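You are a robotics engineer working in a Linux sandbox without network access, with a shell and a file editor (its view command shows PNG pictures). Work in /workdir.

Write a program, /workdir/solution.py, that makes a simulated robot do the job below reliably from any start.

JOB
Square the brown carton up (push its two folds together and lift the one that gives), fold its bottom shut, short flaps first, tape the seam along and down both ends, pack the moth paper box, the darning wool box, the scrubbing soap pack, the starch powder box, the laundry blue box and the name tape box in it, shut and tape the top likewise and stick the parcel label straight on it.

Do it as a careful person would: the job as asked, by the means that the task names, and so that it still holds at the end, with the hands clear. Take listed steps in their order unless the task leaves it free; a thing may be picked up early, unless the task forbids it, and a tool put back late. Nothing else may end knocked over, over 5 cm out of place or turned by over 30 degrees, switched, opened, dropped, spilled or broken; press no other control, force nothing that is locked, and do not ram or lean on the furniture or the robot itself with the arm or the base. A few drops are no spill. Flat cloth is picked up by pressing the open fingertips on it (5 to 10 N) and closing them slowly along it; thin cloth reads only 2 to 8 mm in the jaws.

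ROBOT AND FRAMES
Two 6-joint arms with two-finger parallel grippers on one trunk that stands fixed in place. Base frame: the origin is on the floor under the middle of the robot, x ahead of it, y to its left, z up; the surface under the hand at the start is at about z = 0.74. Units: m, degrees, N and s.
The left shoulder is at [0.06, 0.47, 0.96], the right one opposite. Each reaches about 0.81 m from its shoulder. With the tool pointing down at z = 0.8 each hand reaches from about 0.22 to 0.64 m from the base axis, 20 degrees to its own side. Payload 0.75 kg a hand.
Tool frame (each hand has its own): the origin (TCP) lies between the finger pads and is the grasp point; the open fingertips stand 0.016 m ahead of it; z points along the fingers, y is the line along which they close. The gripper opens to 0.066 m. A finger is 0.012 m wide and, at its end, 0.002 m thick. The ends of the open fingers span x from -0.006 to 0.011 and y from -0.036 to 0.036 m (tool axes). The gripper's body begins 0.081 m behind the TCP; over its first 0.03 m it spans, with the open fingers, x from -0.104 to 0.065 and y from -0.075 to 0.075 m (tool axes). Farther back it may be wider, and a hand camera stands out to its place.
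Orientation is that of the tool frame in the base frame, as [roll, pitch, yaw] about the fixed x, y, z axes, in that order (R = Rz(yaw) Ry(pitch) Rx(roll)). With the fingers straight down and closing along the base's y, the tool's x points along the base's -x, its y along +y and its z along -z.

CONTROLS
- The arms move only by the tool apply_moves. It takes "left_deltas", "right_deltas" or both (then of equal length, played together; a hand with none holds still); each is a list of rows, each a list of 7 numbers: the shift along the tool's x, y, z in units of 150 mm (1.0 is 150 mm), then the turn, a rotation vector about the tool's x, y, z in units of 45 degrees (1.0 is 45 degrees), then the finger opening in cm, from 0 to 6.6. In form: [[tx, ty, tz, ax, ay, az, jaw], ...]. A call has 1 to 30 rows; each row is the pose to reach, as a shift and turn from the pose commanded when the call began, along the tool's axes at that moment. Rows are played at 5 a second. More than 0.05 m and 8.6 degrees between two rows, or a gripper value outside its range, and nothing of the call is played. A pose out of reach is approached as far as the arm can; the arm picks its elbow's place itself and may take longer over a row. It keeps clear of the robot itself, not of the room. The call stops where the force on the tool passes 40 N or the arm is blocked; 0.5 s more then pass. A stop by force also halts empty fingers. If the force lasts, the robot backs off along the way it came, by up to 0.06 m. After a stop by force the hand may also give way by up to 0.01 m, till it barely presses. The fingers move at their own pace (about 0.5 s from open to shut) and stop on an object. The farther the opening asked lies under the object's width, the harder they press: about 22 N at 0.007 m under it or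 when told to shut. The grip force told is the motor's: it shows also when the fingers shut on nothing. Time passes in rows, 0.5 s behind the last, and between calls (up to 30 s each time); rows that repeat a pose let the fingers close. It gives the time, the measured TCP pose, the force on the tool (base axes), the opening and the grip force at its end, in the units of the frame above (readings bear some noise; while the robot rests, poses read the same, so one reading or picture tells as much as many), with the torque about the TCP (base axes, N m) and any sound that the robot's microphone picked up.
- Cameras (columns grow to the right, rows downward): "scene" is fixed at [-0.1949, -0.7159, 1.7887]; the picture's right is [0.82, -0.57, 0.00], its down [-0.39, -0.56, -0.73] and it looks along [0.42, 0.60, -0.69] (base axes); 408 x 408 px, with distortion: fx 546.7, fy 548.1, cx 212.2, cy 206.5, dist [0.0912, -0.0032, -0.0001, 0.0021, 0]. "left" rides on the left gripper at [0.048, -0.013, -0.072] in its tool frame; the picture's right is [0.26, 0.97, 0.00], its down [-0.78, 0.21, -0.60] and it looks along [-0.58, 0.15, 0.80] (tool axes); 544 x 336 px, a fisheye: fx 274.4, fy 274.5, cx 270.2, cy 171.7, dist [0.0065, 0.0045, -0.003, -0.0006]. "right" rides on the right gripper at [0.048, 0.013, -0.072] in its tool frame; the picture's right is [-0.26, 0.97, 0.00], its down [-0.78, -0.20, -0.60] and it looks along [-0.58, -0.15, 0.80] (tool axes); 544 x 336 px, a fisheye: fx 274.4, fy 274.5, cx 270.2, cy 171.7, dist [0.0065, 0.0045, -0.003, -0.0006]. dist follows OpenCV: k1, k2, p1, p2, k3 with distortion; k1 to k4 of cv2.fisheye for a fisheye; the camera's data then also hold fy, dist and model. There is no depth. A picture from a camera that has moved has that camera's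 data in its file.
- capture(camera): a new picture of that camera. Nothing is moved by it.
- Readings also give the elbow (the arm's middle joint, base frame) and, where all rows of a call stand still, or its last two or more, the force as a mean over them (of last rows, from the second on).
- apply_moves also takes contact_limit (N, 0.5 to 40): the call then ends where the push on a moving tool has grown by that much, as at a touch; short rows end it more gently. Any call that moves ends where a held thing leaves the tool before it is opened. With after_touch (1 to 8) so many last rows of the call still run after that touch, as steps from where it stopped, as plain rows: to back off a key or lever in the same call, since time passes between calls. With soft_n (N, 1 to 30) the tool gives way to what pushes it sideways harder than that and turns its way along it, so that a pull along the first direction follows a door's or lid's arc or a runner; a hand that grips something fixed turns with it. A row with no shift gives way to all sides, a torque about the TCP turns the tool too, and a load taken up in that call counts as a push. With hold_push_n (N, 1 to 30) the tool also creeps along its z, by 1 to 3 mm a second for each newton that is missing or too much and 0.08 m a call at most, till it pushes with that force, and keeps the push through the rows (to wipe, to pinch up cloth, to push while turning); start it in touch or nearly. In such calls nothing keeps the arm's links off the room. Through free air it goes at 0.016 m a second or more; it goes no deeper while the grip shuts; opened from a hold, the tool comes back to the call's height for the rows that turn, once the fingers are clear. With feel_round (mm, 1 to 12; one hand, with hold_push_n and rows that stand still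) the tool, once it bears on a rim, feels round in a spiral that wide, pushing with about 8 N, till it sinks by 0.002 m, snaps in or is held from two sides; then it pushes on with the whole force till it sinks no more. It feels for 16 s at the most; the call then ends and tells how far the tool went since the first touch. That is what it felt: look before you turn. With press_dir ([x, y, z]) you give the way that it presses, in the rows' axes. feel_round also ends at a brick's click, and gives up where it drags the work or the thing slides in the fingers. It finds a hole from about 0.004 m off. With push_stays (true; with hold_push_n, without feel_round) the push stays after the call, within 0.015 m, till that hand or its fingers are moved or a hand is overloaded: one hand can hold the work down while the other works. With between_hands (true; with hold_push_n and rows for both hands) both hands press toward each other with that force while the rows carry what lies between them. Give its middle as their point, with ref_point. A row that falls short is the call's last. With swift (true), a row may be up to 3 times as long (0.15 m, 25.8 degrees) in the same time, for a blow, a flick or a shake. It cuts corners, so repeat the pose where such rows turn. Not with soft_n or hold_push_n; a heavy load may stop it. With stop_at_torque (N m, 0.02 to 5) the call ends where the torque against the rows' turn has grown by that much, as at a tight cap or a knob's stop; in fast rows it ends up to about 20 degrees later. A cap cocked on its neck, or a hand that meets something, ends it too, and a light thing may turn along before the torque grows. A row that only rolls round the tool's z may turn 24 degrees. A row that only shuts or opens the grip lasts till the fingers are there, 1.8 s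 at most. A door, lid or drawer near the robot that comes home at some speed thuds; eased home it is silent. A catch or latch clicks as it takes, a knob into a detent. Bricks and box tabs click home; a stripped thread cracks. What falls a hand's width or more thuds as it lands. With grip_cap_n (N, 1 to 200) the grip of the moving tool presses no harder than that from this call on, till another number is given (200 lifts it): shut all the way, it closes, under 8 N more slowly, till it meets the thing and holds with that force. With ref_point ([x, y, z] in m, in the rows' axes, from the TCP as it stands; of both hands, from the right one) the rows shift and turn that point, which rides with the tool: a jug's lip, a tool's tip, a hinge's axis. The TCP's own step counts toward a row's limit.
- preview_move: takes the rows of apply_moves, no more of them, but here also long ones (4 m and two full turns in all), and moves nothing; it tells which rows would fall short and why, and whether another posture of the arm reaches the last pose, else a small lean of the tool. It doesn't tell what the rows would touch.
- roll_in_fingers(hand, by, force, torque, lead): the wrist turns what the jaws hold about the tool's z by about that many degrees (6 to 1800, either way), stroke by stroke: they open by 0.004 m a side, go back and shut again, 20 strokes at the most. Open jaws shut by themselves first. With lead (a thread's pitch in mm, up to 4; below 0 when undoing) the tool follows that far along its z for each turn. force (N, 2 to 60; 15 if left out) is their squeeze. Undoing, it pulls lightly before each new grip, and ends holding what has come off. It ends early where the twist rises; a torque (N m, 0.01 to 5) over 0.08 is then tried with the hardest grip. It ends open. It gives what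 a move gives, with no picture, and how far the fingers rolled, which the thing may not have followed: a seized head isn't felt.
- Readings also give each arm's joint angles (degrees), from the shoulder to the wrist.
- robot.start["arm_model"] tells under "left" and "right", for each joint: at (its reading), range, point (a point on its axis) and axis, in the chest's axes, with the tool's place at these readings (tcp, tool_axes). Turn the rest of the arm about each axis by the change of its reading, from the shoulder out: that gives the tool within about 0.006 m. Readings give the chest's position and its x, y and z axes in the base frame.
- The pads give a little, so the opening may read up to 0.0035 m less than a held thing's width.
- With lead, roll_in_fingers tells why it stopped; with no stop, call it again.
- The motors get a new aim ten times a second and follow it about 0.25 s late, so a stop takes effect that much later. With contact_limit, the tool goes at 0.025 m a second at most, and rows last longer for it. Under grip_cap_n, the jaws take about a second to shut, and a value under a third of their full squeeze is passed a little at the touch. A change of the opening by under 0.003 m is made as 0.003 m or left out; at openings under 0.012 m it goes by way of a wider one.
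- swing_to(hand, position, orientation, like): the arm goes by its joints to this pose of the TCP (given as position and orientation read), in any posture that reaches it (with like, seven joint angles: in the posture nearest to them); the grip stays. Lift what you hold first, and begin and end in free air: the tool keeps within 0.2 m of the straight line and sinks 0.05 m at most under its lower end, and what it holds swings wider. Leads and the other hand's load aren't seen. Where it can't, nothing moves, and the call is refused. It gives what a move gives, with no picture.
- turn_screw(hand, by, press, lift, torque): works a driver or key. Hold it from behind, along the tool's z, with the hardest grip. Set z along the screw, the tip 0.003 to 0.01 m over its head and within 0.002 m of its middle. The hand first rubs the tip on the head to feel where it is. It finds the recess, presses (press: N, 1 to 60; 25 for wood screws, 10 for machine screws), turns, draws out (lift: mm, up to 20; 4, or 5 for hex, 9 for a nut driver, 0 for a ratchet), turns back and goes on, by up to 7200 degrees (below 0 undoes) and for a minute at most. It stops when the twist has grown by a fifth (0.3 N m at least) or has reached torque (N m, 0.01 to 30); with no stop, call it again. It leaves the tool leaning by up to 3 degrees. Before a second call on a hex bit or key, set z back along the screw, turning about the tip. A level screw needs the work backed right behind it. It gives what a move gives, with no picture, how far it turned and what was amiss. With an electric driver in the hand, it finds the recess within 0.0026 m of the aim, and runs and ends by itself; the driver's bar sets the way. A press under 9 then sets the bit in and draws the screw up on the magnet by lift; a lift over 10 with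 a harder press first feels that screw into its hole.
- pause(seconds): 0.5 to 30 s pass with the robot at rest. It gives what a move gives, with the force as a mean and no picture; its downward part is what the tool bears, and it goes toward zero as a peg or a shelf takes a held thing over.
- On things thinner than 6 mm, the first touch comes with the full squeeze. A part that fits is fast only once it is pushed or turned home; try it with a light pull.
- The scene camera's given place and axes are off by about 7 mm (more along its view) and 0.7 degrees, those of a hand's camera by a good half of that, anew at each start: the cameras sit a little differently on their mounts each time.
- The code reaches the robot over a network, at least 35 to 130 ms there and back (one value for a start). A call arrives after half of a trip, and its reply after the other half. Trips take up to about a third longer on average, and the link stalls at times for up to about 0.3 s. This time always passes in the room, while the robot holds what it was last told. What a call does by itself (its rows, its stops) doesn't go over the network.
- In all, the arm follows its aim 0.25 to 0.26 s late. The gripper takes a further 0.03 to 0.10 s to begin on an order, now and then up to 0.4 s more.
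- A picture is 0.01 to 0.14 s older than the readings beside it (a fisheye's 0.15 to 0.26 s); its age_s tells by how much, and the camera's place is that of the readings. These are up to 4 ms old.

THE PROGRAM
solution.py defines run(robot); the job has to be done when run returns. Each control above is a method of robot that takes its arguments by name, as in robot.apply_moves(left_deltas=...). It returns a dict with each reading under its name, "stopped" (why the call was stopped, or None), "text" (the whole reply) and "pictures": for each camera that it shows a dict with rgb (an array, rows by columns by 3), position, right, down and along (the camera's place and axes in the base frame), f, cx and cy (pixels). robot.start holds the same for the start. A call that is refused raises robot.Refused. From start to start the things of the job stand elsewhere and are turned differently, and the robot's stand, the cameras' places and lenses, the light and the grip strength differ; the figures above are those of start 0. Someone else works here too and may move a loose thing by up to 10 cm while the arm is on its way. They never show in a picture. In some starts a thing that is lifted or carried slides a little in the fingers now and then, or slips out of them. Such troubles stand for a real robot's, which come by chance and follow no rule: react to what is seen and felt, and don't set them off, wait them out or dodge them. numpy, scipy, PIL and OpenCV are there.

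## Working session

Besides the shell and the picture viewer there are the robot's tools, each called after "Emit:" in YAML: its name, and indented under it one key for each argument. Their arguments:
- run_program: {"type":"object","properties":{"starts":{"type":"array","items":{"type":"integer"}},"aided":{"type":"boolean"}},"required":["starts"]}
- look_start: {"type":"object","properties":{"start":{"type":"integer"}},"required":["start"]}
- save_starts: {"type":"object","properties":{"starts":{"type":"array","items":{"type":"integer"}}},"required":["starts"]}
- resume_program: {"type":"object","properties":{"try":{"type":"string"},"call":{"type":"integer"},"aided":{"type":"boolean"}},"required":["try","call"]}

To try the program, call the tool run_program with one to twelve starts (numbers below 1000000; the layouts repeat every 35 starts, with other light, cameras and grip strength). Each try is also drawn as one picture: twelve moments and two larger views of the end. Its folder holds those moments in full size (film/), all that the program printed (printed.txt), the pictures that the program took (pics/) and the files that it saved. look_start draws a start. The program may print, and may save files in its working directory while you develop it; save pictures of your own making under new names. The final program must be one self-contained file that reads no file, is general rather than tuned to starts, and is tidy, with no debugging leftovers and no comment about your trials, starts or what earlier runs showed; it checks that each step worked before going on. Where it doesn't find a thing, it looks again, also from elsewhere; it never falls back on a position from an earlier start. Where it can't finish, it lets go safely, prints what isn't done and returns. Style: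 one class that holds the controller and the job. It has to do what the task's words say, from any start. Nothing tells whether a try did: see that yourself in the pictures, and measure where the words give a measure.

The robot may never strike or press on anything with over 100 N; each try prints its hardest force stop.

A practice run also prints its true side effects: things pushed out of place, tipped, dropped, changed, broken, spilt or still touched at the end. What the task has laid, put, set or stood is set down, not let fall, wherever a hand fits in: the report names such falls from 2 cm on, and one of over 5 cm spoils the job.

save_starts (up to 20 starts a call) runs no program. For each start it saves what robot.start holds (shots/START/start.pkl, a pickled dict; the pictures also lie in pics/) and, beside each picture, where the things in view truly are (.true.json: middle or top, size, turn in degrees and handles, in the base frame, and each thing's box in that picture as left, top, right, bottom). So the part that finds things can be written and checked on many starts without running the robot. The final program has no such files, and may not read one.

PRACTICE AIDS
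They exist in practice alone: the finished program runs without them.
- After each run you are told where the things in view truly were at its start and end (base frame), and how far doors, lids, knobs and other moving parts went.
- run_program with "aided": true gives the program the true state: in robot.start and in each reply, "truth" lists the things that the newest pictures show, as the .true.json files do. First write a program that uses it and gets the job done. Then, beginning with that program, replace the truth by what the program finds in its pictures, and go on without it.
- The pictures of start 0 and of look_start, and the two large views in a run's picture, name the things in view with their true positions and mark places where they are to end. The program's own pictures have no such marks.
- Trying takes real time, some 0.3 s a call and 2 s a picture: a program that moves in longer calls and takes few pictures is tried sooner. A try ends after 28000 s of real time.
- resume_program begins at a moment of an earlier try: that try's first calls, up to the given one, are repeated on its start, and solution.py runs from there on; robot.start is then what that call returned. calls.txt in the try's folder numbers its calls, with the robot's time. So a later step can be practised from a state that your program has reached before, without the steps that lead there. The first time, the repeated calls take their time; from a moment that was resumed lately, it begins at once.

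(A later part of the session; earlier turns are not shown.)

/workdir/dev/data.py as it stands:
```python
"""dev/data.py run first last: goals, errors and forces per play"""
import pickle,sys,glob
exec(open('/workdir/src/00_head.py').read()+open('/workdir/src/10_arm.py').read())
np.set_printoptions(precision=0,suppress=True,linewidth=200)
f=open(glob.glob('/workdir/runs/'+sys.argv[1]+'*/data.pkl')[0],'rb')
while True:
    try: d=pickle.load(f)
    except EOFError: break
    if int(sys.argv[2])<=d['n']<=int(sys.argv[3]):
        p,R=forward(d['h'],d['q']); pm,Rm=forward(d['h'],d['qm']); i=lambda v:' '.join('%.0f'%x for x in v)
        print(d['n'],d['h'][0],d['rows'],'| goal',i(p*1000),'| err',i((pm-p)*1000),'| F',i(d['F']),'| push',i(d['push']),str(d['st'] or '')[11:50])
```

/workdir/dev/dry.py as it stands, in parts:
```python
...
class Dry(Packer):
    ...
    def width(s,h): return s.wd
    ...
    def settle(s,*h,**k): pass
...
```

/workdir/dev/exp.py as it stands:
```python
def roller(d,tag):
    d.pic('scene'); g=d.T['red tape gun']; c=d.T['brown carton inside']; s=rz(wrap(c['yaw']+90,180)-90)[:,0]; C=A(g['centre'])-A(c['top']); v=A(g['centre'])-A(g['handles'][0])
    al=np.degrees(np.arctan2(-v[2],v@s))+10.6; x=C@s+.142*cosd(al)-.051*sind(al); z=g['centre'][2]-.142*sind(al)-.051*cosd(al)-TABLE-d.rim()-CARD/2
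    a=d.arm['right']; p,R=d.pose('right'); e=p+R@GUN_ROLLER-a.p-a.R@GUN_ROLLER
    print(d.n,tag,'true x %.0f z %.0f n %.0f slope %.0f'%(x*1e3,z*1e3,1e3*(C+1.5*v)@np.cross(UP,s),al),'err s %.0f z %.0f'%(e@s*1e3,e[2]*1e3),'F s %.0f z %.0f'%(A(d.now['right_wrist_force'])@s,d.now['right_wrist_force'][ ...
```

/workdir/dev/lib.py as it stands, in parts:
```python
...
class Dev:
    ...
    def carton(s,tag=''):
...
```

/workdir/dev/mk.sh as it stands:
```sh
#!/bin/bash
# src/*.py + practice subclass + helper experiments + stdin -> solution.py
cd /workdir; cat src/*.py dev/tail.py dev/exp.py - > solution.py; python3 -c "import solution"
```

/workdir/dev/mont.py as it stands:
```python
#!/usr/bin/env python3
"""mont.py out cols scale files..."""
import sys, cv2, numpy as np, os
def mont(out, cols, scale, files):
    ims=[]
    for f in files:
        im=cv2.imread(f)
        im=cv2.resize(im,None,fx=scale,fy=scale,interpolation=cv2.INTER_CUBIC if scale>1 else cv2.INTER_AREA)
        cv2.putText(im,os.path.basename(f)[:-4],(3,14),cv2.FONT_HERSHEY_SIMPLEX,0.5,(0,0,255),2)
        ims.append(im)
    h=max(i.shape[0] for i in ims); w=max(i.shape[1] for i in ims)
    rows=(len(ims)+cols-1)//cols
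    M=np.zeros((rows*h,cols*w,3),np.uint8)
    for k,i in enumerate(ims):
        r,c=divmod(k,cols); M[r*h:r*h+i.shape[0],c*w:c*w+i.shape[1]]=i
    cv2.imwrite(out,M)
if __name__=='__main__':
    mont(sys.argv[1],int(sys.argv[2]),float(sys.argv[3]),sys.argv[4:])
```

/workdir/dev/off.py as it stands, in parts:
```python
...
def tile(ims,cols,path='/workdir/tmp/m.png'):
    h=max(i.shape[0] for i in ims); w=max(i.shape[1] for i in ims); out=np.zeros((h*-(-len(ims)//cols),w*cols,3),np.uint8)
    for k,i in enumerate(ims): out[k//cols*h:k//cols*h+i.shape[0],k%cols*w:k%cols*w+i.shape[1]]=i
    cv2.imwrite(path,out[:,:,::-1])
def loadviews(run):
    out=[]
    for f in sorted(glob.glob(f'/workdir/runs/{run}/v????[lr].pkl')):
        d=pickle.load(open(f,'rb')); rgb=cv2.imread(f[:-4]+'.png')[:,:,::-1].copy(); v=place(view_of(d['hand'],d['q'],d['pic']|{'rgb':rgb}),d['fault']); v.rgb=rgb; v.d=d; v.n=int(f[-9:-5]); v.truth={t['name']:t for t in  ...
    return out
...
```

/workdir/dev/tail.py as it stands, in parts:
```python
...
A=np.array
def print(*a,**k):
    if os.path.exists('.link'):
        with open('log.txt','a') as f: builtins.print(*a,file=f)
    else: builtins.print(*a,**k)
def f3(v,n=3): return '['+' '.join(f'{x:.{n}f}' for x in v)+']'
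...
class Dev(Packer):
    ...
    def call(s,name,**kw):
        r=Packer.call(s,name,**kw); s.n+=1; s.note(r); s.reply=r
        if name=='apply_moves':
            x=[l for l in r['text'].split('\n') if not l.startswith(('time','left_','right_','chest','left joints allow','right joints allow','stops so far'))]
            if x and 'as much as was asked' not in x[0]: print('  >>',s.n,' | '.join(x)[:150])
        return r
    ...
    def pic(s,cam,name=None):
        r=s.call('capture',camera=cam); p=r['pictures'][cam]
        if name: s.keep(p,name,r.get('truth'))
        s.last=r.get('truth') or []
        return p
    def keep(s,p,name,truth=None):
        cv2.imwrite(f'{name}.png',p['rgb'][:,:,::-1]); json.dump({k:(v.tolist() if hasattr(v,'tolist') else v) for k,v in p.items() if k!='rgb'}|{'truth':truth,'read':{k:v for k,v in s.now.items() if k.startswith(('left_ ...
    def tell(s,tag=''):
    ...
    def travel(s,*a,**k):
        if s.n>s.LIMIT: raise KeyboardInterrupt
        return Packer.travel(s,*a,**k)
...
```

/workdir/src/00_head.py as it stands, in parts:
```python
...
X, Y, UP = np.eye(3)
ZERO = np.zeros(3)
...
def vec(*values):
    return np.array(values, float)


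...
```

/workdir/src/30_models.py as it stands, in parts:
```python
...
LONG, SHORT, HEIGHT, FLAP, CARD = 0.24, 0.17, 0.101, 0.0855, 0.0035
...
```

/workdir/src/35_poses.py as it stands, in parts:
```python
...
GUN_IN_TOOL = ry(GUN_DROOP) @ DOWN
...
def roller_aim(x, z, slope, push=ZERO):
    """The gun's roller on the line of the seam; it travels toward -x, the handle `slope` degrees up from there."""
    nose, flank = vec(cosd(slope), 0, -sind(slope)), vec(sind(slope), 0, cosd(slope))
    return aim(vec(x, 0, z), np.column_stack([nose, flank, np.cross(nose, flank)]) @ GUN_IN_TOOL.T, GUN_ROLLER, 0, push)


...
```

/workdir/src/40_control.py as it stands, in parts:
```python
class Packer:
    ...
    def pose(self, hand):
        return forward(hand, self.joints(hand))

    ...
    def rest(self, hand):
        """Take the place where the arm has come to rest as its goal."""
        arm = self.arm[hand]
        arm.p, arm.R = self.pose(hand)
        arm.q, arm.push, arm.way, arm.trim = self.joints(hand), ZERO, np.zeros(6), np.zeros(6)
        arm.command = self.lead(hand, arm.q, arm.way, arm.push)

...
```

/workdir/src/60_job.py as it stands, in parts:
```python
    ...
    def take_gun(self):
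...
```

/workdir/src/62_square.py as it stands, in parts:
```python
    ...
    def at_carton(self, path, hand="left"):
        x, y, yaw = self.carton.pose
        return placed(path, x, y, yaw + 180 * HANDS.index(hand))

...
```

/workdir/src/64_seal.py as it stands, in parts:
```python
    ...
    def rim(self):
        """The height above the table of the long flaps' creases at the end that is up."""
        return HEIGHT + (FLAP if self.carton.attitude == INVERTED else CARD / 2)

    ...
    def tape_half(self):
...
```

View /workdir/tmp/m.png

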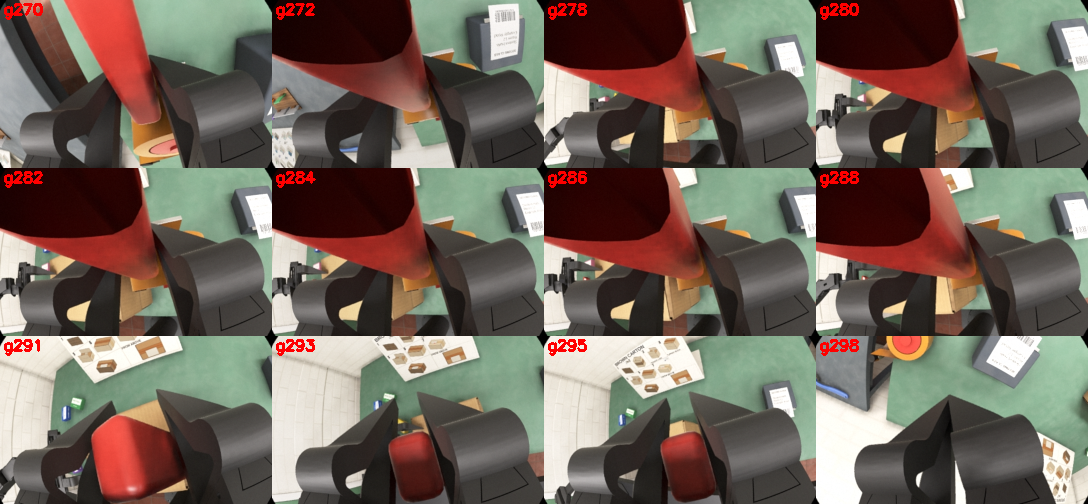

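```bash
cd /workdir
dev/mk.sh <<'E'
class D2(Dev):
    def lay_tape(d):
        def at(x, z, slope=105, push=ZERO): return d.at_carton(roller_aim(x, d.rim() + CARD / 2 + z, slope, push))
        def go(tag,*a,**k):
            d.go('right',at(*a,**k),step=0.006); roller(d,tag+' cmd %.0f %.0f'%(a[0]*1e3,a[1]*1e3)); d.keep(d.reply['pictures']['scene'],f's{d.n}'); d.tell()
        over = [at(0.122, 0.012, push=-4 * X), at(-0.02, 0.008, 115, -5 * UP)]
        d.travel(right=[at(0.17, 0.06), at(0.15, -0.048), *over])
        go('a',0.15,-0.048); d.settle('right'); go('a',0.14,-0.048); go('wall',.126,-.048,push=-6*X); go('wall',.126,-.006,push=-6*X)
        go('edge',.122,.012,push=-4*X); go('up',.122,.03); go('in',.108,.03); go('in',.095,.03); go('down',.095,.01,push=-5*UP)
        go('top',.07,.009,107,push=-5*UP); go('top',.05,.008,110,push=-5*UP); go('top',.015,.008,112,push=-5*UP); go('top',-.02,.008,115,push=-5*UP)
        go('lift',-.02,.06,115); go('lift',-.02,.11,115); go('lift',-.02,.17,115)
        raise KeyboardInterrupt
def trial(robot):
    d=D2(robot,'082_start22/c255'); d.n=255; d.TRIES=1; d.tape_half()
E
```

```text
(no output)
```

Emit:
resume_program:
  try: "082_start22"
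  call: 255
  aided: true

```text
start 22: the program ran to its end; ended at 706 s after 54 calls; force stops 0; side effects: post carton back bottom is still touched; post carton front bottom is still touched; post gun is still touched; post gun does not stay where it was left; picture: runs/084_start22/film.png
truly, at the start (base frame, m): brown carton middle [0.393, 0.11, 0.742], turned -84.0 degrees; moth paper box middle [0.629, 0.399, 0.752], turned -114.0 degrees; brown carton inside top [0.349, 0.106, 0.828], turned -84.0 degrees; darning wool box middle [0.343, 0.349, 0.755], turned 153.0 degrees; scrubbing soap pack middle [0.455, 0.317, 0.757], turned 58.0 degrees; starch powder box middle [0.459, 0.475, 0.759], turned -84.0 degrees; laundry blue box middle [0.596, 0.5, 0.755], turned -176.0 degrees; name tape box middle [0.641, 0.158, 0.753], turned -128.0 degrees; parcel label middle [0.501, -0.456, 0.815], turned -89.0 degrees; brown carton back bottom flap middle [0.318, -0.068, 0.752], turned to 0.0 degrees (shut 90.0, open 0.0); brown carton front bottom flap middle [0.3, 0.101, 0.742], turned to 0.0 degrees (shut 90.0, open 0.0); brown carton left bottom flap middle [0.3, 0.136, 0.749], turned to 0.0 degrees (shut 90.0, open 0.0); brown carton back wall middle [0.411, -0.059, 0.752], turned to 178.0 degrees (shut 90.0, open 0.0); brown carton left wall middle [0.39, 0.145, 0.749], turned to 2.0 degrees (shut 90.0, open 0.0); brown carton back top flap middle [0.504, -0.049, 0.752], turned to 0.0 degrees (shut 90.0, open 0.0); brown carton front top flap middle [0.487, 0.12, 0.742], turned to 0.0 degrees (shut 90.0, open 0.0)
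truly, at the end (base frame, m): brown carton middle [0.292, 0.013, 0.876], turned -83.0 degrees; moth paper box middle [0.629, 0.399, 0.752], turned -114.0 degrees; brown carton inside top [0.378, 0.023, 0.921], turned -83.0 degrees; darning wool box middle [0.329, 0.421, 0.755], turned -160.0 degrees; scrubbing soap pack middle [0.455, 0.317, 0.757], turned 58.0 degrees; starch powder box middle [0.459, 0.475, 0.759], turned -84.0 degrees; laundry blue box middle [0.596, 0.5, 0.755], turned -176.0 degrees; name tape box middle [0.359, 0.542, 0.753], turned 164.0 degrees; parcel label middle [0.501, -0.456, 0.815], turned -89.0 degrees; brown carton left bottom flap middle [0.368, 0.098, 0.923], turned to 90.9 degrees (shut 90.0, open 0.0); brown carton left wall middle [0.364, 0.141, 0.876], turned to 87.7 degrees (shut 90.0, open 0.0); brown carton front bottom flap middle [0.335, 0.018, 0.927], turned to 90.3 degrees (shut 90.0, open 0.0); red tape gun middle [0.389, -0.06, 1.201], turned 97.0 degrees; brown carton back bottom flap middle [0.422, 0.021, 0.927], turned to 90.3 degrees (shut 90.0, open 0.0); brown carton back wall middle [0.465, 0.026, 0.876], turned to 92.2 degrees (shut 90.0, open 0.0); brown carton right bottom flap middle [0.389, -0.058, 0.922], turned to 92.0 degrees (shut 90.0, open 0.0)
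truly, parts that move: brown carton back bottom flap turns from 90 (shut) to 0 (open) degrees: 0 at the start, 0 to 90.3 on the way, 90.3 at the end; brown carton front bottom flap turns from 90 (shut) to 0 (open) degrees: 0 at the start, 0 to 90.3 on the way, 90.3 at the end; brown carton left bottom flap turns from 90 (shut) to 0 (open) degrees: 0 at the start, 0 to 90.9 on the way, 90.9 at the end; brown carton back wall turns from 90 (shut) to 0 (open) degrees: 178 at the start, 92.2 to 178 on the way, 92.2 at the end; brown carton left wall turns from 90 (shut) to 0 (open) degrees: 2 at the start, 2 to 87.8 on the way, 87.7 at the end; brown carton back top flap turns from 90 (shut) to 0 (open) degrees: 0 at the start, 0 to 0 on the way, 0 at the end; brown carton front top flap turns from 90 (shut) to 0 (open) degrees: 0 at the start, 0 to 1.2 on the way, 1.2 at the end; brown carton right bottom flap turns from 90 (shut) to 0 (open) degrees: 92 at the start, 92 to 92 on the way, 92 at the end
```

```bash
cd /workdir; grep -v "^   T\|>>" runs/084_start22/log.txt | cut -c1-170 | head -24;  grep "^   T" runs/084_start22/log.txt | cut -c1-170 | sed -n '2p;8p'; ls runs/084_start22/s*.png
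```

```text
  carton 259 [0.376 0.017] -83 wall 88 [53 88 53 88] views 2
  see 262 tape gun ok [0.511 -0.632] -1 err [-6 -3] -1 
278 a cmd 150 -48 true x 151 z -55 n 2 slope 105 err s -1 z -1 F s 1 z -2 w 21.7 [] [0.378 0.023]
281 a cmd 140 -48 true x 141 z -52 n 5 slope 105 err s -1 z 1 F s 2 z -5 w 21.7 [] [0.378 0.023]
283 wall cmd 126 -48 true x 139 z -58 n 6 slope 102 err s 3 z -1 F s 7 z -4 w 21.9 [] [0.378 0.023]
285 wall cmd 126 -6 true x 138 z -19 n -0 slope 102 err s -0 z -3 F s 4 z -7 w 22.1 ['rip'] [0.378 0.023]
287 edge cmd 122 12 true x 134 z 4 n 4 slope 102 err s -2 z 2 F s 5 z -5 w 22.1 ['rip'] [0.378 0.023]
289 up cmd 122 30 true x 125 z 22 n -0 slope 104 err s -6 z 0 F s 1 z -6 w 21.7 [] [0.378 0.023]
291 in cmd 108 30 true x 119 z 23 n 7 slope 103 err s 1 z 2 F s 1 z -6 w 21.7 [] [0.378 0.023]
293 in cmd 95 30 true x 107 z 24 n 8 slope 103 err s 1 z 2 F s 3 z -6 w 21.7 [] [0.378 0.023]
295 down cmd 95 10 true x 90 z 13 n 8 slope 107 err s -4 z 7 F s -0 z 6 w 21.7 ['rip'] [0.378 0.023]
297 top cmd 70 9 true x 69 z 11 n 6 slope 108 err s -3 z 8 F s 3 z 0 w 21.7 ['rip'] [0.378 0.023]
299 top cmd 50 8 true x 47 z 12 n 6 slope 112 err s -3 z 8 F s 1 z 5 w 21.7 ['rip'] [0.378 0.023]
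301 top cmd 15 8 true x 11 z 12 n 5 slope 114 err s -4 z 8 F s 3 z 1 w 21.7 ['rip'] [0.378 0.023]
303 top cmd -20 8 true x -24 z 13 n 4 slope 117 err s -3 z 8 F s 1 z -1 w 21.7 ['rip'] [0.378 0.023]
305 lift cmd -20 60 true x -23 z 58 n 1 slope 116 err s -3 z 2 F s 1 z -7 w 21.7 [] [0.378 0.023]
307 lift cmd -20 110 true x -24 z 108 n 1 slope 116 err s -4 z 3 F s 4 z -6 w 21.7 ['snap'] [0.378 0.023]
309 lift cmd -20 170 true x -26 z 169 n 1 slope 117 err s -5 z 2 F s 3 z -9 w 21.7 [] [0.378 0.023]
CRASH Traceback (most recent call last):
  File "solution.py", line 1981, in run
    try: trial(robot)
  File "solution.py", line 2001, in trial
    d=D2(robot,'082_start22/c255'); d.n=255; d.TRIES=1; d.tape_half()
  File "solution.py", line 1656, in tape_half
   T  C[0.292 0.013 0.876] yaw-83.0 tilt90 G[0.408 -0.212 0.998] yaw95.0 tilt91 h[[0.408, -0.219, 1.093]] babo=90 bawa=92 frbo=90 in[0.378 0.023 0.921] y-83 lebo=91 lewa=
   T  C[0.292 0.013 0.876] yaw-83.0 tilt90 G[0.406 -0.175 1.078] yaw90.0 tilt91 h[[0.404, -0.179, 1.173]] babo=90 bawa=92 frbo=90 in[0.378 0.023 0.921] y-83 lebo=91 lewa=
runs/084_start22/s278.png
runs/084_start22/s281.png
runs/084_start22/s283.png
runs/084_start22/s285.png
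runs/084_start22/s287.png
runs/084_start22/s289.png
runs/084_start22/s291.png
runs/084_start22/s293.png
runs/084_start22/s295.png
runs/084_start22/s297.png
runs/084_start22/s299.png
runs/084_start22/s301.png
runs/084_start22/s303.png
runs/084_start22/s305.png
runs/084_start22/s307.png
runs/084_start22/s309.png
```

```bash
cd /workdir; sed -n '276,284p' runs/082_start22/calls.txt; dev/mk.sh <<'E'
def trial(robot):
    d=Dev(robot,'082_start22/c255'); d.n=279
    for k in range(4):
        d.pic('right',f'g{d.n:03d}'); d.pic('scene',f's{d.n:03d}'); p,R=d.pose('right')
        t=[t for t in d.last if t['name']=='red tape gun']
        print(d.n,'t%.1f'%d.now['time'],'w%.1f'%(1000*d.width('right')),'gf',d.now['right_grip_force'],t and (f3((A(t[0]['centre'])-p)@R*1000,0),f3((A(t[0]['handles'][0])-p)@R*1000,0)),d.heard); roller(d,'')
        d.call('pause',seconds=1)
E
```

```text
276 677.2 s apply_moves
277 678.2 s apply_moves
278 679.8 s apply_moves
279 682.1 s apply_moves
280 683.1 s apply_moves
281 684.7 s apply_moves
282 685.6 s apply_moves
283 687.5 s apply_moves
284 689.9 s apply_moves
```

Emit:
resume_program:
  try: "082_start22"
  call: 279
  aided: true

```text
start 22: the program ran to its end; ended at 689 s after 16 calls; force stops 0; side effects: post carton back bottom is still touched; post carton front bottom is still touched; post gun is still touched; picture: runs/085_start22/film.png
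truly, at the start (base frame, m): brown carton middle [0.393, 0.11, 0.742], turned -84.0 degrees; moth paper box middle [0.629, 0.399, 0.752], turned -114.0 degrees; brown carton inside top [0.349, 0.106, 0.828], turned -84.0 degrees; darning wool box middle [0.343, 0.349, 0.755], turned 153.0 degrees; scrubbing soap pack middle [0.455, 0.317, 0.757], turned 58.0 degrees; starch powder box middle [0.459, 0.475, 0.759], turned -84.0 degrees; laundry blue box middle [0.596, 0.5, 0.755], turned -176.0 degrees; name tape box middle [0.641, 0.158, 0.753], turned -128.0 degrees; parcel label middle [0.501, -0.456, 0.815], turned -89.0 degrees; brown carton back bottom flap middle [0.318, -0.068, 0.752], turned to 0.0 degrees (shut 90.0, open 0.0); brown carton front bottom flap middle [0.3, 0.101, 0.742], turned to 0.0 degrees (shut 90.0, open 0.0); brown carton left bottom flap middle [0.3, 0.136, 0.749], turned to 0.0 degrees (shut 90.0, open 0.0); brown carton back wall middle [0.411, -0.059, 0.752], turned to 178.0 degrees (shut 90.0, open 0.0); brown carton left wall middle [0.39, 0.145, 0.749], turned to 2.0 degrees (shut 90.0, open 0.0); brown carton back top flap middle [0.504, -0.049, 0.752], turned to 0.0 degrees (shut 90.0, open 0.0); brown carton front top flap middle [0.487, 0.12, 0.742], turned to 0.0 degrees (shut 90.0, open 0.0)
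truly, at the end (base frame, m): brown carton middle [0.291, 0.013, 0.876], turned -83.0 degrees; moth paper box middle [0.629, 0.399, 0.752], turned -114.0 degrees; brown carton inside top [0.377, 0.023, 0.921], turned -83.0 degrees; darning wool box middle [0.329, 0.421, 0.755], turned -160.0 degrees; scrubbing soap pack middle [0.455, 0.317, 0.757], turned 58.0 degrees; starch powder box middle [0.459, 0.475, 0.759], turned -84.0 degrees; laundry blue box middle [0.596, 0.5, 0.755], turned -176.0 degrees; name tape box middle [0.359, 0.542, 0.753], turned 164.0 degrees; parcel label middle [0.501, -0.456, 0.815], turned -89.0 degrees; brown carton left bottom flap middle [0.367, 0.097, 0.922], turned to 90.9 degrees (shut 90.0, open 0.0); brown carton left wall middle [0.363, 0.141, 0.876], turned to 87.8 degrees (shut 90.0, open 0.0); brown carton front bottom flap middle [0.334, 0.018, 0.927], turned to 90.3 degrees (shut 90.0, open 0.0); red tape gun middle [0.394, -0.193, 1.04], turned 108.0 degrees; brown carton back bottom flap middle [0.421, 0.021, 0.927], turned to 90.3 degrees (shut 90.0, open 0.0); brown carton back wall middle [0.464, 0.026, 0.876], turned to 92.2 degrees (shut 90.0, open 0.0); brown carton right bottom flap middle [0.388, -0.059, 0.922], turned to 92.0 degrees (shut 90.0, open 0.0)
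truly, parts that move: brown carton back bottom flap turns from 90 (shut) to 0 (open) degrees: 0 at the start, 0 to 90.3 on the way, 90.3 at the end; brown carton front bottom flap turns from 90 (shut) to 0 (open) degrees: 0 at the start, 0 to 90.3 on the way, 90.3 at the end; brown carton left bottom flap turns from 90 (shut) to 0 (open) degrees: 0 at the start, 0 to 90.9 on the way, 90.9 at the end; brown carton back wall turns from 90 (shut) to 0 (open) degrees: 178 at the start, 92.2 to 178 on the way, 92.2 at the end; brown carton left wall turns from 90 (shut) to 0 (open) degrees: 2 at the start, 2 to 87.8 on the way, 87.8 at the end; brown carton back top flap turns from 90 (shut) to 0 (open) degrees: 0 at the start, 0 to 0 on the way, 0 at the end; brown carton front top flap turns from 90 (shut) to 0 (open) degrees: 0 at the start, 0 to 0 on the way, 0 at the end; brown carton right bottom flap turns from 90 (shut) to 0 (open) degrees: 92 at the start, 92 to 92 on the way, 92 at the end
```

```bash
cd /workdir; cat runs/085_start22/log.txt | cut -c1-170 | head -24; cd runs/085_start22; python3 ../../dev/mont.py ../../tmp/m.png 2 1 g280.png s281.png
```

```text
281 t682.1 w22.1 gf 33.0 ('[-52 20 42]', '[20 -2 -16]') []
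282  true x 138 z -20 n -15 slope 101 err s -17 z 3 F s 4 z -7 w 22.1 [] [0.377 0.023]
285 t683.9 w22.1 gf 32.6 ('[-52 20 41]', '[20 -3 -16]') []
286  true x 140 z -20 n -15 slope 101 err s -17 z 3 F s 4 z -7 w 22.1 [] [0.377 0.023]
289 t685.6 w22.1 gf 32.0 ('[-52 20 41]', '[20 -3 -17]') []
290  true x 140 z -19 n -15 slope 101 err s -18 z 4 F s 5 z -7 w 22.1 [] [0.377 0.023]
293 t687.3 w22.1 gf 33.0 ('[-52 21 41]', '[20 -3 -16]') []
294  true x 140 z -19 n -15 slope 101 err s -18 z 5 F s 4 z -6 w 22.1 [] [0.377 0.023][ WARN:0@0.012] global loadsave.cpp:275 findDecoder imread_('g280.png'): can't open/read file: check file path/integrity
Traceback (most recent call last):
  File "/workdir/runs/085_start22/../../dev/mont.py", line 18, in <module>
    mont(sys.argv[1],int(sys.argv[2]),float(sys.argv[3]),sys.argv[4:])
    ~~~~^^^^^^^^^^^^^^^^^^^^^^^^^^^^^^^^^^^^^^^^^^^^^^^^^^^^^^^^^^^^^^
  File "/workdir/runs/085_start22/../../dev/mont.py", line 8, in mont
    im=cv2.resize(im,None,fx=scale,fy=scale,interpolation=cv2.INTER_CUBIC if scale>1 else cv2.INTER_AREA)
cv2.error: OpenCV(4.12.0) /io/opencv/modules/imgproc/src/resize.cpp:4208: error: (-215:Assertion failed) !ssize.empty() in function 'resize'
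```

View /workdir/tmp/m.png

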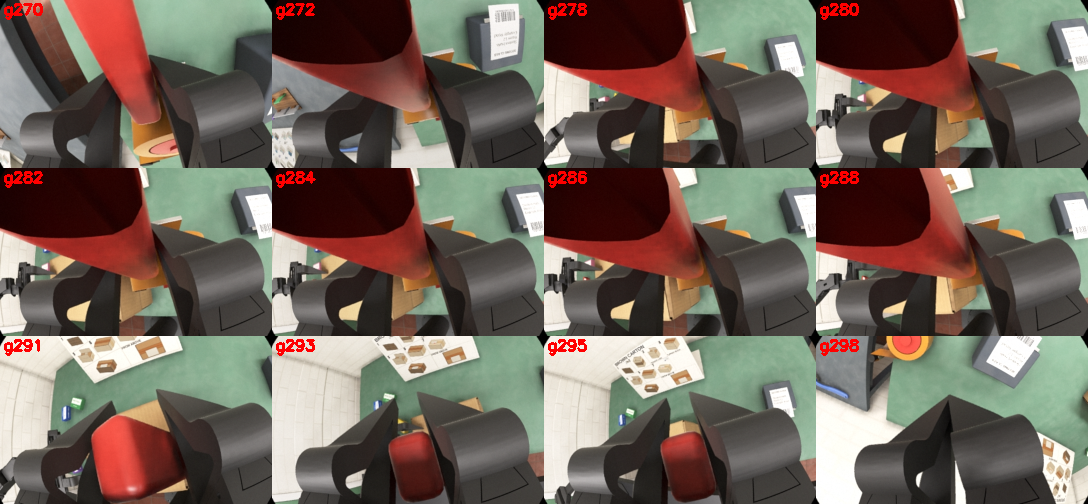

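```bash
cd /workdir; dev/mk.sh <<'E'
def gunrel(d,tag):
    d.pic('scene',f's{d.n:03d}'); p,R=d.pose('right'); t=[t for t in d.last if t['name']=='red tape gun']
    print(d.n,tag,'t%.1f'%d.now['time'],'w%.1f'%(1000*d.width('right')),t and (f3((A(t[0]['centre'])-p)@R*1000,0),f3((A(t[0]['handles'][0])-p)@R*1000,0)),d.heard); roller(d,'')
def trial(robot):
    d=Dev(robot,'082_start22/c255'); d.n=279
    arm=d.arm['right']; arm.load=3.5,0.085*GUN_IN_TOOL[:,0]; arm.jaw=0; d.rest('right'); d.rest('left'); d.arm['left'].jaw=6.6; arm.held=vec((0.2,0,0),)
    d.carton.pose=vec(.376,.017,-84)
    def at(x, z, slope=105, push=ZERO): return d.at_carton(roller_aim(x, d.rim() + CARD / 2 + z, slope, push))
    gunrel(d,'0'); d.call('pause',seconds=5)
    d.go('right',at(.15,-.006)); gunrel(d,'off')
    d.go('right',at(.15,-.048)); gunrel(d,'down')
    d.go('right', [at(0.14, -0.048), at(.12, -0.048, push=-6 * X)], step=0.006); gunrel(d,'wall')
    d.go('right', at(.12, -0.006, push=-6 * X), step=0.005); gunrel(d,'up')
    over = [at(0.122, 0.012, push=-4 * X), at(0.122, 0.03), at(0.095, 0.03), at(0.095, 0.01, push=-5 * UP), at(0.05, 0.008, 110, -5 * UP), at(-0.02, 0.008, 115, -5 * UP)]
    d.go('right',over,step=.006); gunrel(d,'over')
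E
```

```text
(no output)
```

Emit:
resume_program:
  try: "082_start22"
  call: 279
  aided: true

```text
start 22: the program ran to its end; ended at 702 s after 19 calls; force stops 0; side effects: post carton back bottom is still touched; post carton front bottom is still touched; post gun is still touched; picture: runs/086_start22/film.png
truly, at the start (base frame, m): brown carton middle [0.393, 0.11, 0.742], turned -84.0 degrees; moth paper box middle [0.629, 0.399, 0.752], turned -114.0 degrees; brown carton inside top [0.349, 0.106, 0.828], turned -84.0 degrees; darning wool box middle [0.343, 0.349, 0.755], turned 153.0 degrees; scrubbing soap pack middle [0.455, 0.317, 0.757], turned 58.0 degrees; starch powder box middle [0.459, 0.475, 0.759], turned -84.0 degrees; laundry blue box middle [0.596, 0.5, 0.755], turned -176.0 degrees; name tape box middle [0.641, 0.158, 0.753], turned -128.0 degrees; parcel label middle [0.501, -0.456, 0.815], turned -89.0 degrees; brown carton back bottom flap middle [0.318, -0.068, 0.752], turned to 0.0 degrees (shut 90.0, open 0.0); brown carton front bottom flap middle [0.3, 0.101, 0.742], turned to 0.0 degrees (shut 90.0, open 0.0); brown carton left bottom flap middle [0.3, 0.136, 0.749], turned to 0.0 degrees (shut 90.0, open 0.0); brown carton back wall middle [0.411, -0.059, 0.752], turned to 178.0 degrees (shut 90.0, open 0.0); brown carton left wall middle [0.39, 0.145, 0.749], turned to 2.0 degrees (shut 90.0, open 0.0); brown carton back top flap middle [0.504, -0.049, 0.752], turned to 0.0 degrees (shut 90.0, open 0.0); brown carton front top flap middle [0.487, 0.12, 0.742], turned to 0.0 degrees (shut 90.0, open 0.0)
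truly, at the end (base frame, m): brown carton middle [0.291, 0.013, 0.876], turned -83.0 degrees; moth paper box middle [0.629, 0.399, 0.752], turned -114.0 degrees; brown carton inside top [0.377, 0.023, 0.921], turned -83.0 degrees; darning wool box middle [0.329, 0.421, 0.755], turned -160.0 degrees; scrubbing soap pack middle [0.455, 0.317, 0.757], turned 58.0 degrees; starch powder box middle [0.459, 0.475, 0.759], turned -84.0 degrees; laundry blue box middle [0.596, 0.5, 0.755], turned -176.0 degrees; name tape box middle [0.359, 0.542, 0.753], turned 164.0 degrees; parcel label middle [0.501, -0.456, 0.815], turned -89.0 degrees; brown carton left bottom flap middle [0.367, 0.098, 0.922], turned to 90.9 degrees (shut 90.0, open 0.0); brown carton left wall middle [0.363, 0.141, 0.876], turned to 87.8 degrees (shut 90.0, open 0.0); brown carton front bottom flap middle [0.334, 0.018, 0.927], turned to 90.3 degrees (shut 90.0, open 0.0); red tape gun middle [0.372, -0.051, 1.043], turned 99.0 degrees; brown carton back bottom flap middle [0.421, 0.021, 0.927], turned to 90.3 degrees (shut 90.0, open 0.0); brown carton back wall middle [0.464, 0.026, 0.876], turned to 92.2 degrees (shut 90.0, open 0.0); brown carton right bottom flap middle [0.388, -0.058, 0.922], turned to 92.0 degrees (shut 90.0, open 0.0)
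truly, parts that move: brown carton back bottom flap turns from 90 (shut) to 0 (open) degrees: 0 at the start, 0 to 90.3 on the way, 90.3 at the end; brown carton front bottom flap turns from 90 (shut) to 0 (open) degrees: 0 at the start, 0 to 90.3 on the way, 90.3 at the end; brown carton left bottom flap turns from 90 (shut) to 0 (open) degrees: 0 at the start, 0 to 90.9 on the way, 90.9 at the end; brown carton back wall turns from 90 (shut) to 0 (open) degrees: 178 at the start, 92.2 to 178 on the way, 92.2 at the end; brown carton left wall turns from 90 (shut) to 0 (open) degrees: 2 at the start, 2 to 87.8 on the way, 87.8 at the end; brown carton back top flap turns from 90 (shut) to 0 (open) degrees: 0 at the start, 0 to 0 on the way, 0 at the end; brown carton front top flap turns from 90 (shut) to 0 (open) degrees: 0 at the start, 0 to 0 on the way, 0 at the end; brown carton right bottom flap turns from 90 (shut) to 0 (open) degrees: 92 at the start, 92 to 92 on the way, 92 at the end
```

```bash
cd /workdir; cat runs/086_start22/log.txt | cut -c1-170 | head -24
```

```text
280 0 t682.1 w22.1 ('[-52 20 42]', '[20 -2 -16]') []
281  true x 138 z -20 n -15 slope 101 err s 0 z 0 F s 4 z -7 w 22.1 [] [0.377 0.023]
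284 off t688.5 w22.1 ('[-52 19 42]', '[20 -3 -17]') []
285  true x 139 z -4 n -14 slope 106 err s -21 z 15 F s -3 z -2 w 22.1 [] [0.377 0.023]
287 down t689.6 w21.9 ('[-52 18 43]', '[19 -3 -17]') []
288  true x 142 z -45 n -10 slope 105 err s -17 z 15 F s 1 z -3 w 21.9 [] [0.377 0.023]
  >> 289 heard: rip
290 wall t691.5 w23.4 ('[-51 25 42]', '[18 -5 -17]') ['rip']
291  true x 139 z -55 n -8 slope 98 err s -10 z 12 F s 9 z -4 w 23.4 ['rip'] [0.377 0.023]
293 up t694.0 w23.8 ('[-50 27 42]', '[18 -5 -16]') []
294  true x 139 z -18 n -15 slope 97 err s -14 z 9 F s 6 z -7 w 23.8 [] [0.377 0.023]
  >> 295 heard: snap, rip
297 over t701.7 w21.7 ('[-55 16 45]', '[17 -1 -16]') ['snap, rip']
298  true x -37 z 12 n -16 slope 117 err s -16 z 14 F s 4 z -4 w 21.7 ['snap, rip'] [0.377 0.023]
```

```bash
cd /workdir; dev/mk.sh <<'E'
def trial(robot):
    robot.pause(seconds=1)
E
```

```text
(no output)
```

Emit:
resume_program:
  try: "082_start22"
  call: 282
  aided: true

```text
start 22: the program ran to its end; ended at 687 s after 1 calls; force stops 1, the hardest at 45 N; side effects: post carton back bottom is still touched; post carton front bottom is still touched; post gun is still touched; picture: runs/087_start22/film.png
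truly, at the start (base frame, m): brown carton middle [0.393, 0.11, 0.742], turned -84.0 degrees; moth paper box middle [0.629, 0.399, 0.752], turned -114.0 degrees; brown carton inside top [0.349, 0.106, 0.828], turned -84.0 degrees; darning wool box middle [0.343, 0.349, 0.755], turned 153.0 degrees; scrubbing soap pack middle [0.455, 0.317, 0.757], turned 58.0 degrees; starch powder box middle [0.459, 0.475, 0.759], turned -84.0 degrees; laundry blue box middle [0.596, 0.5, 0.755], turned -176.0 degrees; name tape box middle [0.641, 0.158, 0.753], turned -128.0 degrees; parcel label middle [0.501, -0.456, 0.815], turned -89.0 degrees; brown carton back bottom flap middle [0.318, -0.068, 0.752], turned to 0.0 degrees (shut 90.0, open 0.0); brown carton front bottom flap middle [0.3, 0.101, 0.742], turned to 0.0 degrees (shut 90.0, open 0.0); brown carton left bottom flap middle [0.3, 0.136, 0.749], turned to 0.0 degrees (shut 90.0, open 0.0); brown carton back wall middle [0.411, -0.059, 0.752], turned to 178.0 degrees (shut 90.0, open 0.0); brown carton left wall middle [0.39, 0.145, 0.749], turned to 2.0 degrees (shut 90.0, open 0.0); brown carton back top flap middle [0.504, -0.049, 0.752], turned to 0.0 degrees (shut 90.0, open 0.0); brown carton front top flap middle [0.487, 0.12, 0.742], turned to 0.0 degrees (shut 90.0, open 0.0)
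truly, at the end (base frame, m): brown carton middle [0.292, 0.012, 0.876], turned -83.0 degrees; moth paper box middle [0.629, 0.399, 0.752], turned -114.0 degrees; brown carton inside top [0.378, 0.022, 0.921], turned -83.0 degrees; darning wool box middle [0.329, 0.421, 0.755], turned -160.0 degrees; scrubbing soap pack middle [0.455, 0.317, 0.757], turned 58.0 degrees; starch powder box middle [0.459, 0.475, 0.759], turned -84.0 degrees; laundry blue box middle [0.596, 0.5, 0.755], turned -176.0 degrees; name tape box middle [0.359, 0.542, 0.753], turned 164.0 degrees; parcel label middle [0.501, -0.456, 0.815], turned -89.0 degrees; brown carton left bottom flap middle [0.368, 0.097, 0.923], turned to 90.9 degrees (shut 90.0, open 0.0); brown carton left wall middle [0.365, 0.14, 0.876], turned to 87.9 degrees (shut 90.0, open 0.0); brown carton front bottom flap middle [0.335, 0.017, 0.93], turned to 86.5 degrees (shut 90.0, open 0.0); red tape gun middle [0.401, -0.218, 0.997], turned 98.0 degrees; brown carton back bottom flap middle [0.423, 0.021, 0.93], turned to 86.4 degrees (shut 90.0, open 0.0); brown carton back wall middle [0.465, 0.026, 0.876], turned to 92.1 degrees (shut 90.0, open 0.0); brown carton right bottom flap middle [0.389, -0.059, 0.922], turned to 92.0 degrees (shut 90.0, open 0.0)
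truly, parts that move: brown carton back bottom flap turns from 90 (shut) to 0 (open) degrees: 0 at the start, 0 to 90.3 on the way, 86.4 at the end; brown carton front bottom flap turns from 90 (shut) to 0 (open) degrees: 0 at the start, 0 to 90.3 on the way, 86.5 at the end; brown carton left bottom flap turns from 90 (shut) to 0 (open) degrees: 0 at the start, 0 to 90.9 on the way, 90.9 at the end; brown carton back wall turns from 90 (shut) to 0 (open) degrees: 178 at the start, 92.1 to 178 on the way, 92.1 at the end; brown carton left wall turns from 90 (shut) to 0 (open) degrees: 2 at the start, 2 to 87.9 on the way, 87.9 at the end; brown carton back top flap turns from 90 (shut) to 0 (open) degrees: 0 at the start, 0 to 0 on the way, 0 at the end; brown carton front top flap turns from 90 (shut) to 0 (open) degrees: 0 at the start, 0 to 0 on the way, 0 at the end; brown carton right bottom flap turns from 90 (shut) to 0 (open) degrees: 92 at the start, 92 to 92 on the way, 92 at the end
```

```bash
cd /workdir; cat >> dev/exp.py <<'E'
def gunrel(d,tag):
    d.pic('scene'); p,R=d.pose('right'); t=[t for t in d.last if t['name']=='red tape gun']
    print(d.n,tag,'t%.1f'%d.now['time'],'w%.1f'%(1000*d.width('right')),t and (f3((A(t[0]['centre'])-p)@R*1000,0),f3((A(t[0]['handles'][0])-p)@R*1000,0)),d.heard); d.heard=[]
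E
dev/mk.sh <<'E'
def trial(robot):
    d=Dev(robot,'082_start22/c255'); d.n=255
    d.take_gun()
    def at(x, z, slope=105, push=ZERO): return d.at_carton(roller_aim(x, d.rim() + CARD / 2 + z, slope, push))
    d.travel(right=[at(0.19, 0.06), at(0.19, -0.048)])
    for k in range(22):
        d.go('right',[at(.19,-.048),at(.17,-.048),at(.17,.04),at(.19,.06)],step=.012 if k%2 else .03); gunrel(d,str(k))
        if d.width('right')<.01: break
E
```

```text
(no output)
```

Emit:
resume_program:
  try: "082_start22"
  call: 255
  aided: true

```text
start 22: the program ran to its end; ended at 720 s after 44 calls; force stops 0; side effects: none; picture: runs/088_start22/film.png
truly, at the start (base frame, m): brown carton middle [0.393, 0.11, 0.742], turned -84.0 degrees; moth paper box middle [0.629, 0.399, 0.752], turned -114.0 degrees; brown carton inside top [0.349, 0.106, 0.828], turned -84.0 degrees; darning wool box middle [0.343, 0.349, 0.755], turned 153.0 degrees; scrubbing soap pack middle [0.455, 0.317, 0.757], turned 58.0 degrees; starch powder box middle [0.459, 0.475, 0.759], turned -84.0 degrees; laundry blue box middle [0.596, 0.5, 0.755], turned -176.0 degrees; name tape box middle [0.641, 0.158, 0.753], turned -128.0 degrees; parcel label middle [0.501, -0.456, 0.815], turned -89.0 degrees; brown carton back bottom flap middle [0.318, -0.068, 0.752], turned to 0.0 degrees (shut 90.0, open 0.0); brown carton front bottom flap middle [0.3, 0.101, 0.742], turned to 0.0 degrees (shut 90.0, open 0.0); brown carton left bottom flap middle [0.3, 0.136, 0.749], turned to 0.0 degrees (shut 90.0, open 0.0); brown carton back wall middle [0.411, -0.059, 0.752], turned to 178.0 degrees (shut 90.0, open 0.0); brown carton left wall middle [0.39, 0.145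, 0.749], turned to 2.0 degrees (shut 90.0, open 0.0); brown carton back top flap middle [0.504, -0.049, 0.752], turned to 0.0 degrees (shut 90.0, open 0.0); brown carton front top flap middle [0.487, 0.12, 0.742], turned to 0.0 degrees (shut 90.0, open 0.0)
truly, at the end (base frame, m): brown carton middle [0.284, 0.074, 0.876], turned -89.0 degrees; moth paper box middle [0.629, 0.399, 0.752], turned -114.0 degrees; brown carton inside top [0.371, 0.075, 0.921], turned -89.0 degrees; darning wool box middle [0.329, 0.421, 0.755], turned -160.0 degrees; scrubbing soap pack middle [0.455, 0.317, 0.757], turned 58.0 degrees; starch powder box middle [0.459, 0.475, 0.759], turned -84.0 degrees; laundry blue box middle [0.596, 0.5, 0.755], turned -176.0 degrees; name tape box middle [0.359, 0.542, 0.753], turned 164.0 degrees; parcel label middle [0.501, -0.458, 0.815], turned -88.0 degrees; brown carton right bottom flap middle [0.374, -0.006, 0.922], turned to 91.6 degrees (shut 90.0, open 0.0); brown carton left wall middle [0.368, 0.194, 0.876], turned to 87.7 degrees (shut 90.0, open 0.0); brown carton left bottom flap middle [0.367, 0.151, 0.923], turned to 90.8 degrees (shut 90.0, open 0.0); brown carton back bottom flap middle [0.423, 0.07, 0.953], turned to 52.8 degrees (shut 90.0, open 0.0); brown carton front bottom flap middle [0.318, 0.074, 0.953], turned to 52.8 degrees (shut 90.0, open 0.0); red tape gun middle [0.494, -0.277, 0.769], turned 64.0 degrees; brown carton right top flap middle [0.373, -0.049, 0.787], turned to 0.4 degrees (shut 90.0, open 0.0)
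truly, parts that move: brown carton back bottom flap turns from 90 (shut) to 0 (open) degrees: 0 at the start, 0 to 53.3 on the way, 52.8 at the end; brown carton front bottom flap turns from 90 (shut) to 0 (open) degrees: 0 at the start, 0 to 53.3 on the way, 52.8 at the end; brown carton left bottom flap turns from 90 (shut) to 0 (open) degrees: 0 at the start, 0 to 90.9 on the way, 90.8 at the end; brown carton back wall turns from 90 (shut) to 0 (open) degrees: 178 at the start, 92.3 to 178 on the way, 92.3 at the end; brown carton left wall turns from 90 (shut) to 0 (open) degrees: 2 at the start, 2 to 87.7 on the way, 87.7 at the end; brown carton back top flap turns from 90 (shut) to 0 (open) degrees: 0 at the start, 0 to 0 on the way, 0 at the end; brown carton front top flap turns from 90 (shut) to 0 (open) degrees: 0 at the start, 0 to 0 on the way, 0 at the end; brown carton right bottom flap turns from 90 (shut) to 0 (open) degrees: 92 at the start, 91.6 to 92 on the way, 91.6 at the end
```

```bash
cd /workdir; cat runs/088_start22/log.txt | cut -c1-170 | head -34
```

```text
  see 258 tape gun ok [0.510 -0.632] -1 err [-7 -3] -1 
269 0 t663.5 w21.7 ('[-50 15 43]', '[23 -2 -16]') []
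271 1 t668.5 w21.7 ('[-50 16 43]', '[22 -1 -17]') []
273 2 t670.9 w21.7 ('[-50 16 43]', '[22 -2 -16]') []
275 3 t676.0 w21.7 ('[-50 15 43]', '[23 -2 -17]') []
277 4 t678.5 w21.7 ('[-49 16 42]', '[23 -1 -16]') []
279 5 t683.5 w21.7 ('[-49 16 43]', '[22 -2 -16]') []
281 6 t685.9 w21.7 ('[-49 16 43]', '[22 -2 -16]') []
283 7 t691.0 w21.7 ('[-50 16 43]', '[22 -1 -17]') []
285 8 t693.4 w21.7 ('[-50 15 43]', '[22 -2 -17]') []
287 9 t698.4 w21.7 ('[-50 16 43]', '[23 -1 -17]') []
289 10 t700.9 w21.7 ('[-50 15 43]', '[22 -2 -16]') []
291 11 t705.9 w21.7 ('[-50 16 43]', '[22 -1 -16]') []
293 12 t708.3 w21.7 ('[-50 15 42]', '[22 -2 -16]') []
295 13 t713.3 w21.7 ('[-50 16 43]', '[22 -2 -17]') []
297 14 t715.7 w21.7 ('[-50 16 43]', '[22 -2 -17]') []
  >> 298 heard: thud | stopped in row 20 (right hand): the held thing left the tool; the commanded pose is now the measured one
299 15 t720.3 w0.0 ('[-223 161 301]', '[-228 245 257]') ['thud']
```

```bash
cd /workdir
awk '/--- tape_half/{f=1} f' runs/082_start16/log.txt | grep -v "CHECKP\|^   T" | sed 's/; the commanded.*//' | cut -c1-170 | head -14; python3 dev/data.py 082_start16 208 218; cat > tmp/a.py <<'E'
exec(open('/workdir/dev/off.py').read())
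V=[v for v in loadviews('082_start16') if 209<=v.n<=226]
print([(v.n,v.hand) for v in V]); print(V[0].truth.get('red tape gun'),V[0].truth.get('parcel label'))
tile([v.rgb for v in V if v.hand=='right'][:2],2)
E
python3 tmp/a.py
```

```text
--- tape_half call 204 t=540
  carton 208 [0.378 0.026] -81 wall 88 [54 88 53 88] views 2
  see 211 tape gun ok [0.483 -0.390] -15 err [1 4] 1 
Mishap: the fingers met something beside the tape gun.
--- let_go call 215 t=556
  carton 220 [0.376 0.024] -81 wall 88 [53 88 52 88] views 2
  see 223 tape gun ok [0.483 -0.390] -15 err [1 4] 1 
Mishap: the fingers met something beside the tape gun.
--- let_go call 227 t=579
  carton 232 [0.376 0.025] -81 wall 88 [54 88 53 88] views 2
  see 235 tape gun ok [0.483 -0.389] -14 err [1 5] 2 
Mishap: the fingers met something beside the tape gun.
--- let_go call 239 t=603
--- tape_half call 240 t=605
209 l 13 | goal 296 470 1079 | err -0 -0 -1 | F 2 -0 2 | push 0 0 0 
210 r 12 | goal 403 -387 856 | err -1 -7 -1 | F 1 1 0 | push 0 0 0 
212 r 2 | goal 425 -393 801 | err 0 1 2 | F -2 0 0 | push 0 0 0 
213 r 2 | goal 425 -393 801 | err 1 1 -1 | F -3 -1 2 | push 0 0 0 
214 r 2 | goal 425 -393 801 | err 0 -0 -1 | F 4 1 -1 | push 0 0 0 
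215 r 7 | goal 427 -389 792 | err 0 0 0 | F 3 3 -2 | push 0 0 0 row 4 (right hand): the force on the to
216 r 6 | goal 427 -390 872 | err -1 -1 2 | F 0 0 -2 | push 0 0 0 
217 l 18 | goal 352 166 1139 | err -1 -1 1 | F -3 2 -2 | push 0 0 0 
[(211, 'right'), (218, 'left'), (220, 'right'), (223, 'right')]
{'name': 'red tape gun', 'centre': [0.482, -0.394, 0.769], 'size': [0.307, 0.125, 0.058], 'yaw': -16.0, 'tilt': 0, 'foot_top_z': [0.74, 0.798], 'handles': [[0.387, -0.386, 0.769]]} {'name': 'parcel label', 'centre': [0.371, -0.484, 0.815], 'size': [0.076, 0.114, 0.0], 'yaw': -114.0, 'tilt': 0, 'foot_top_z': [0.814, 0.816]}
```

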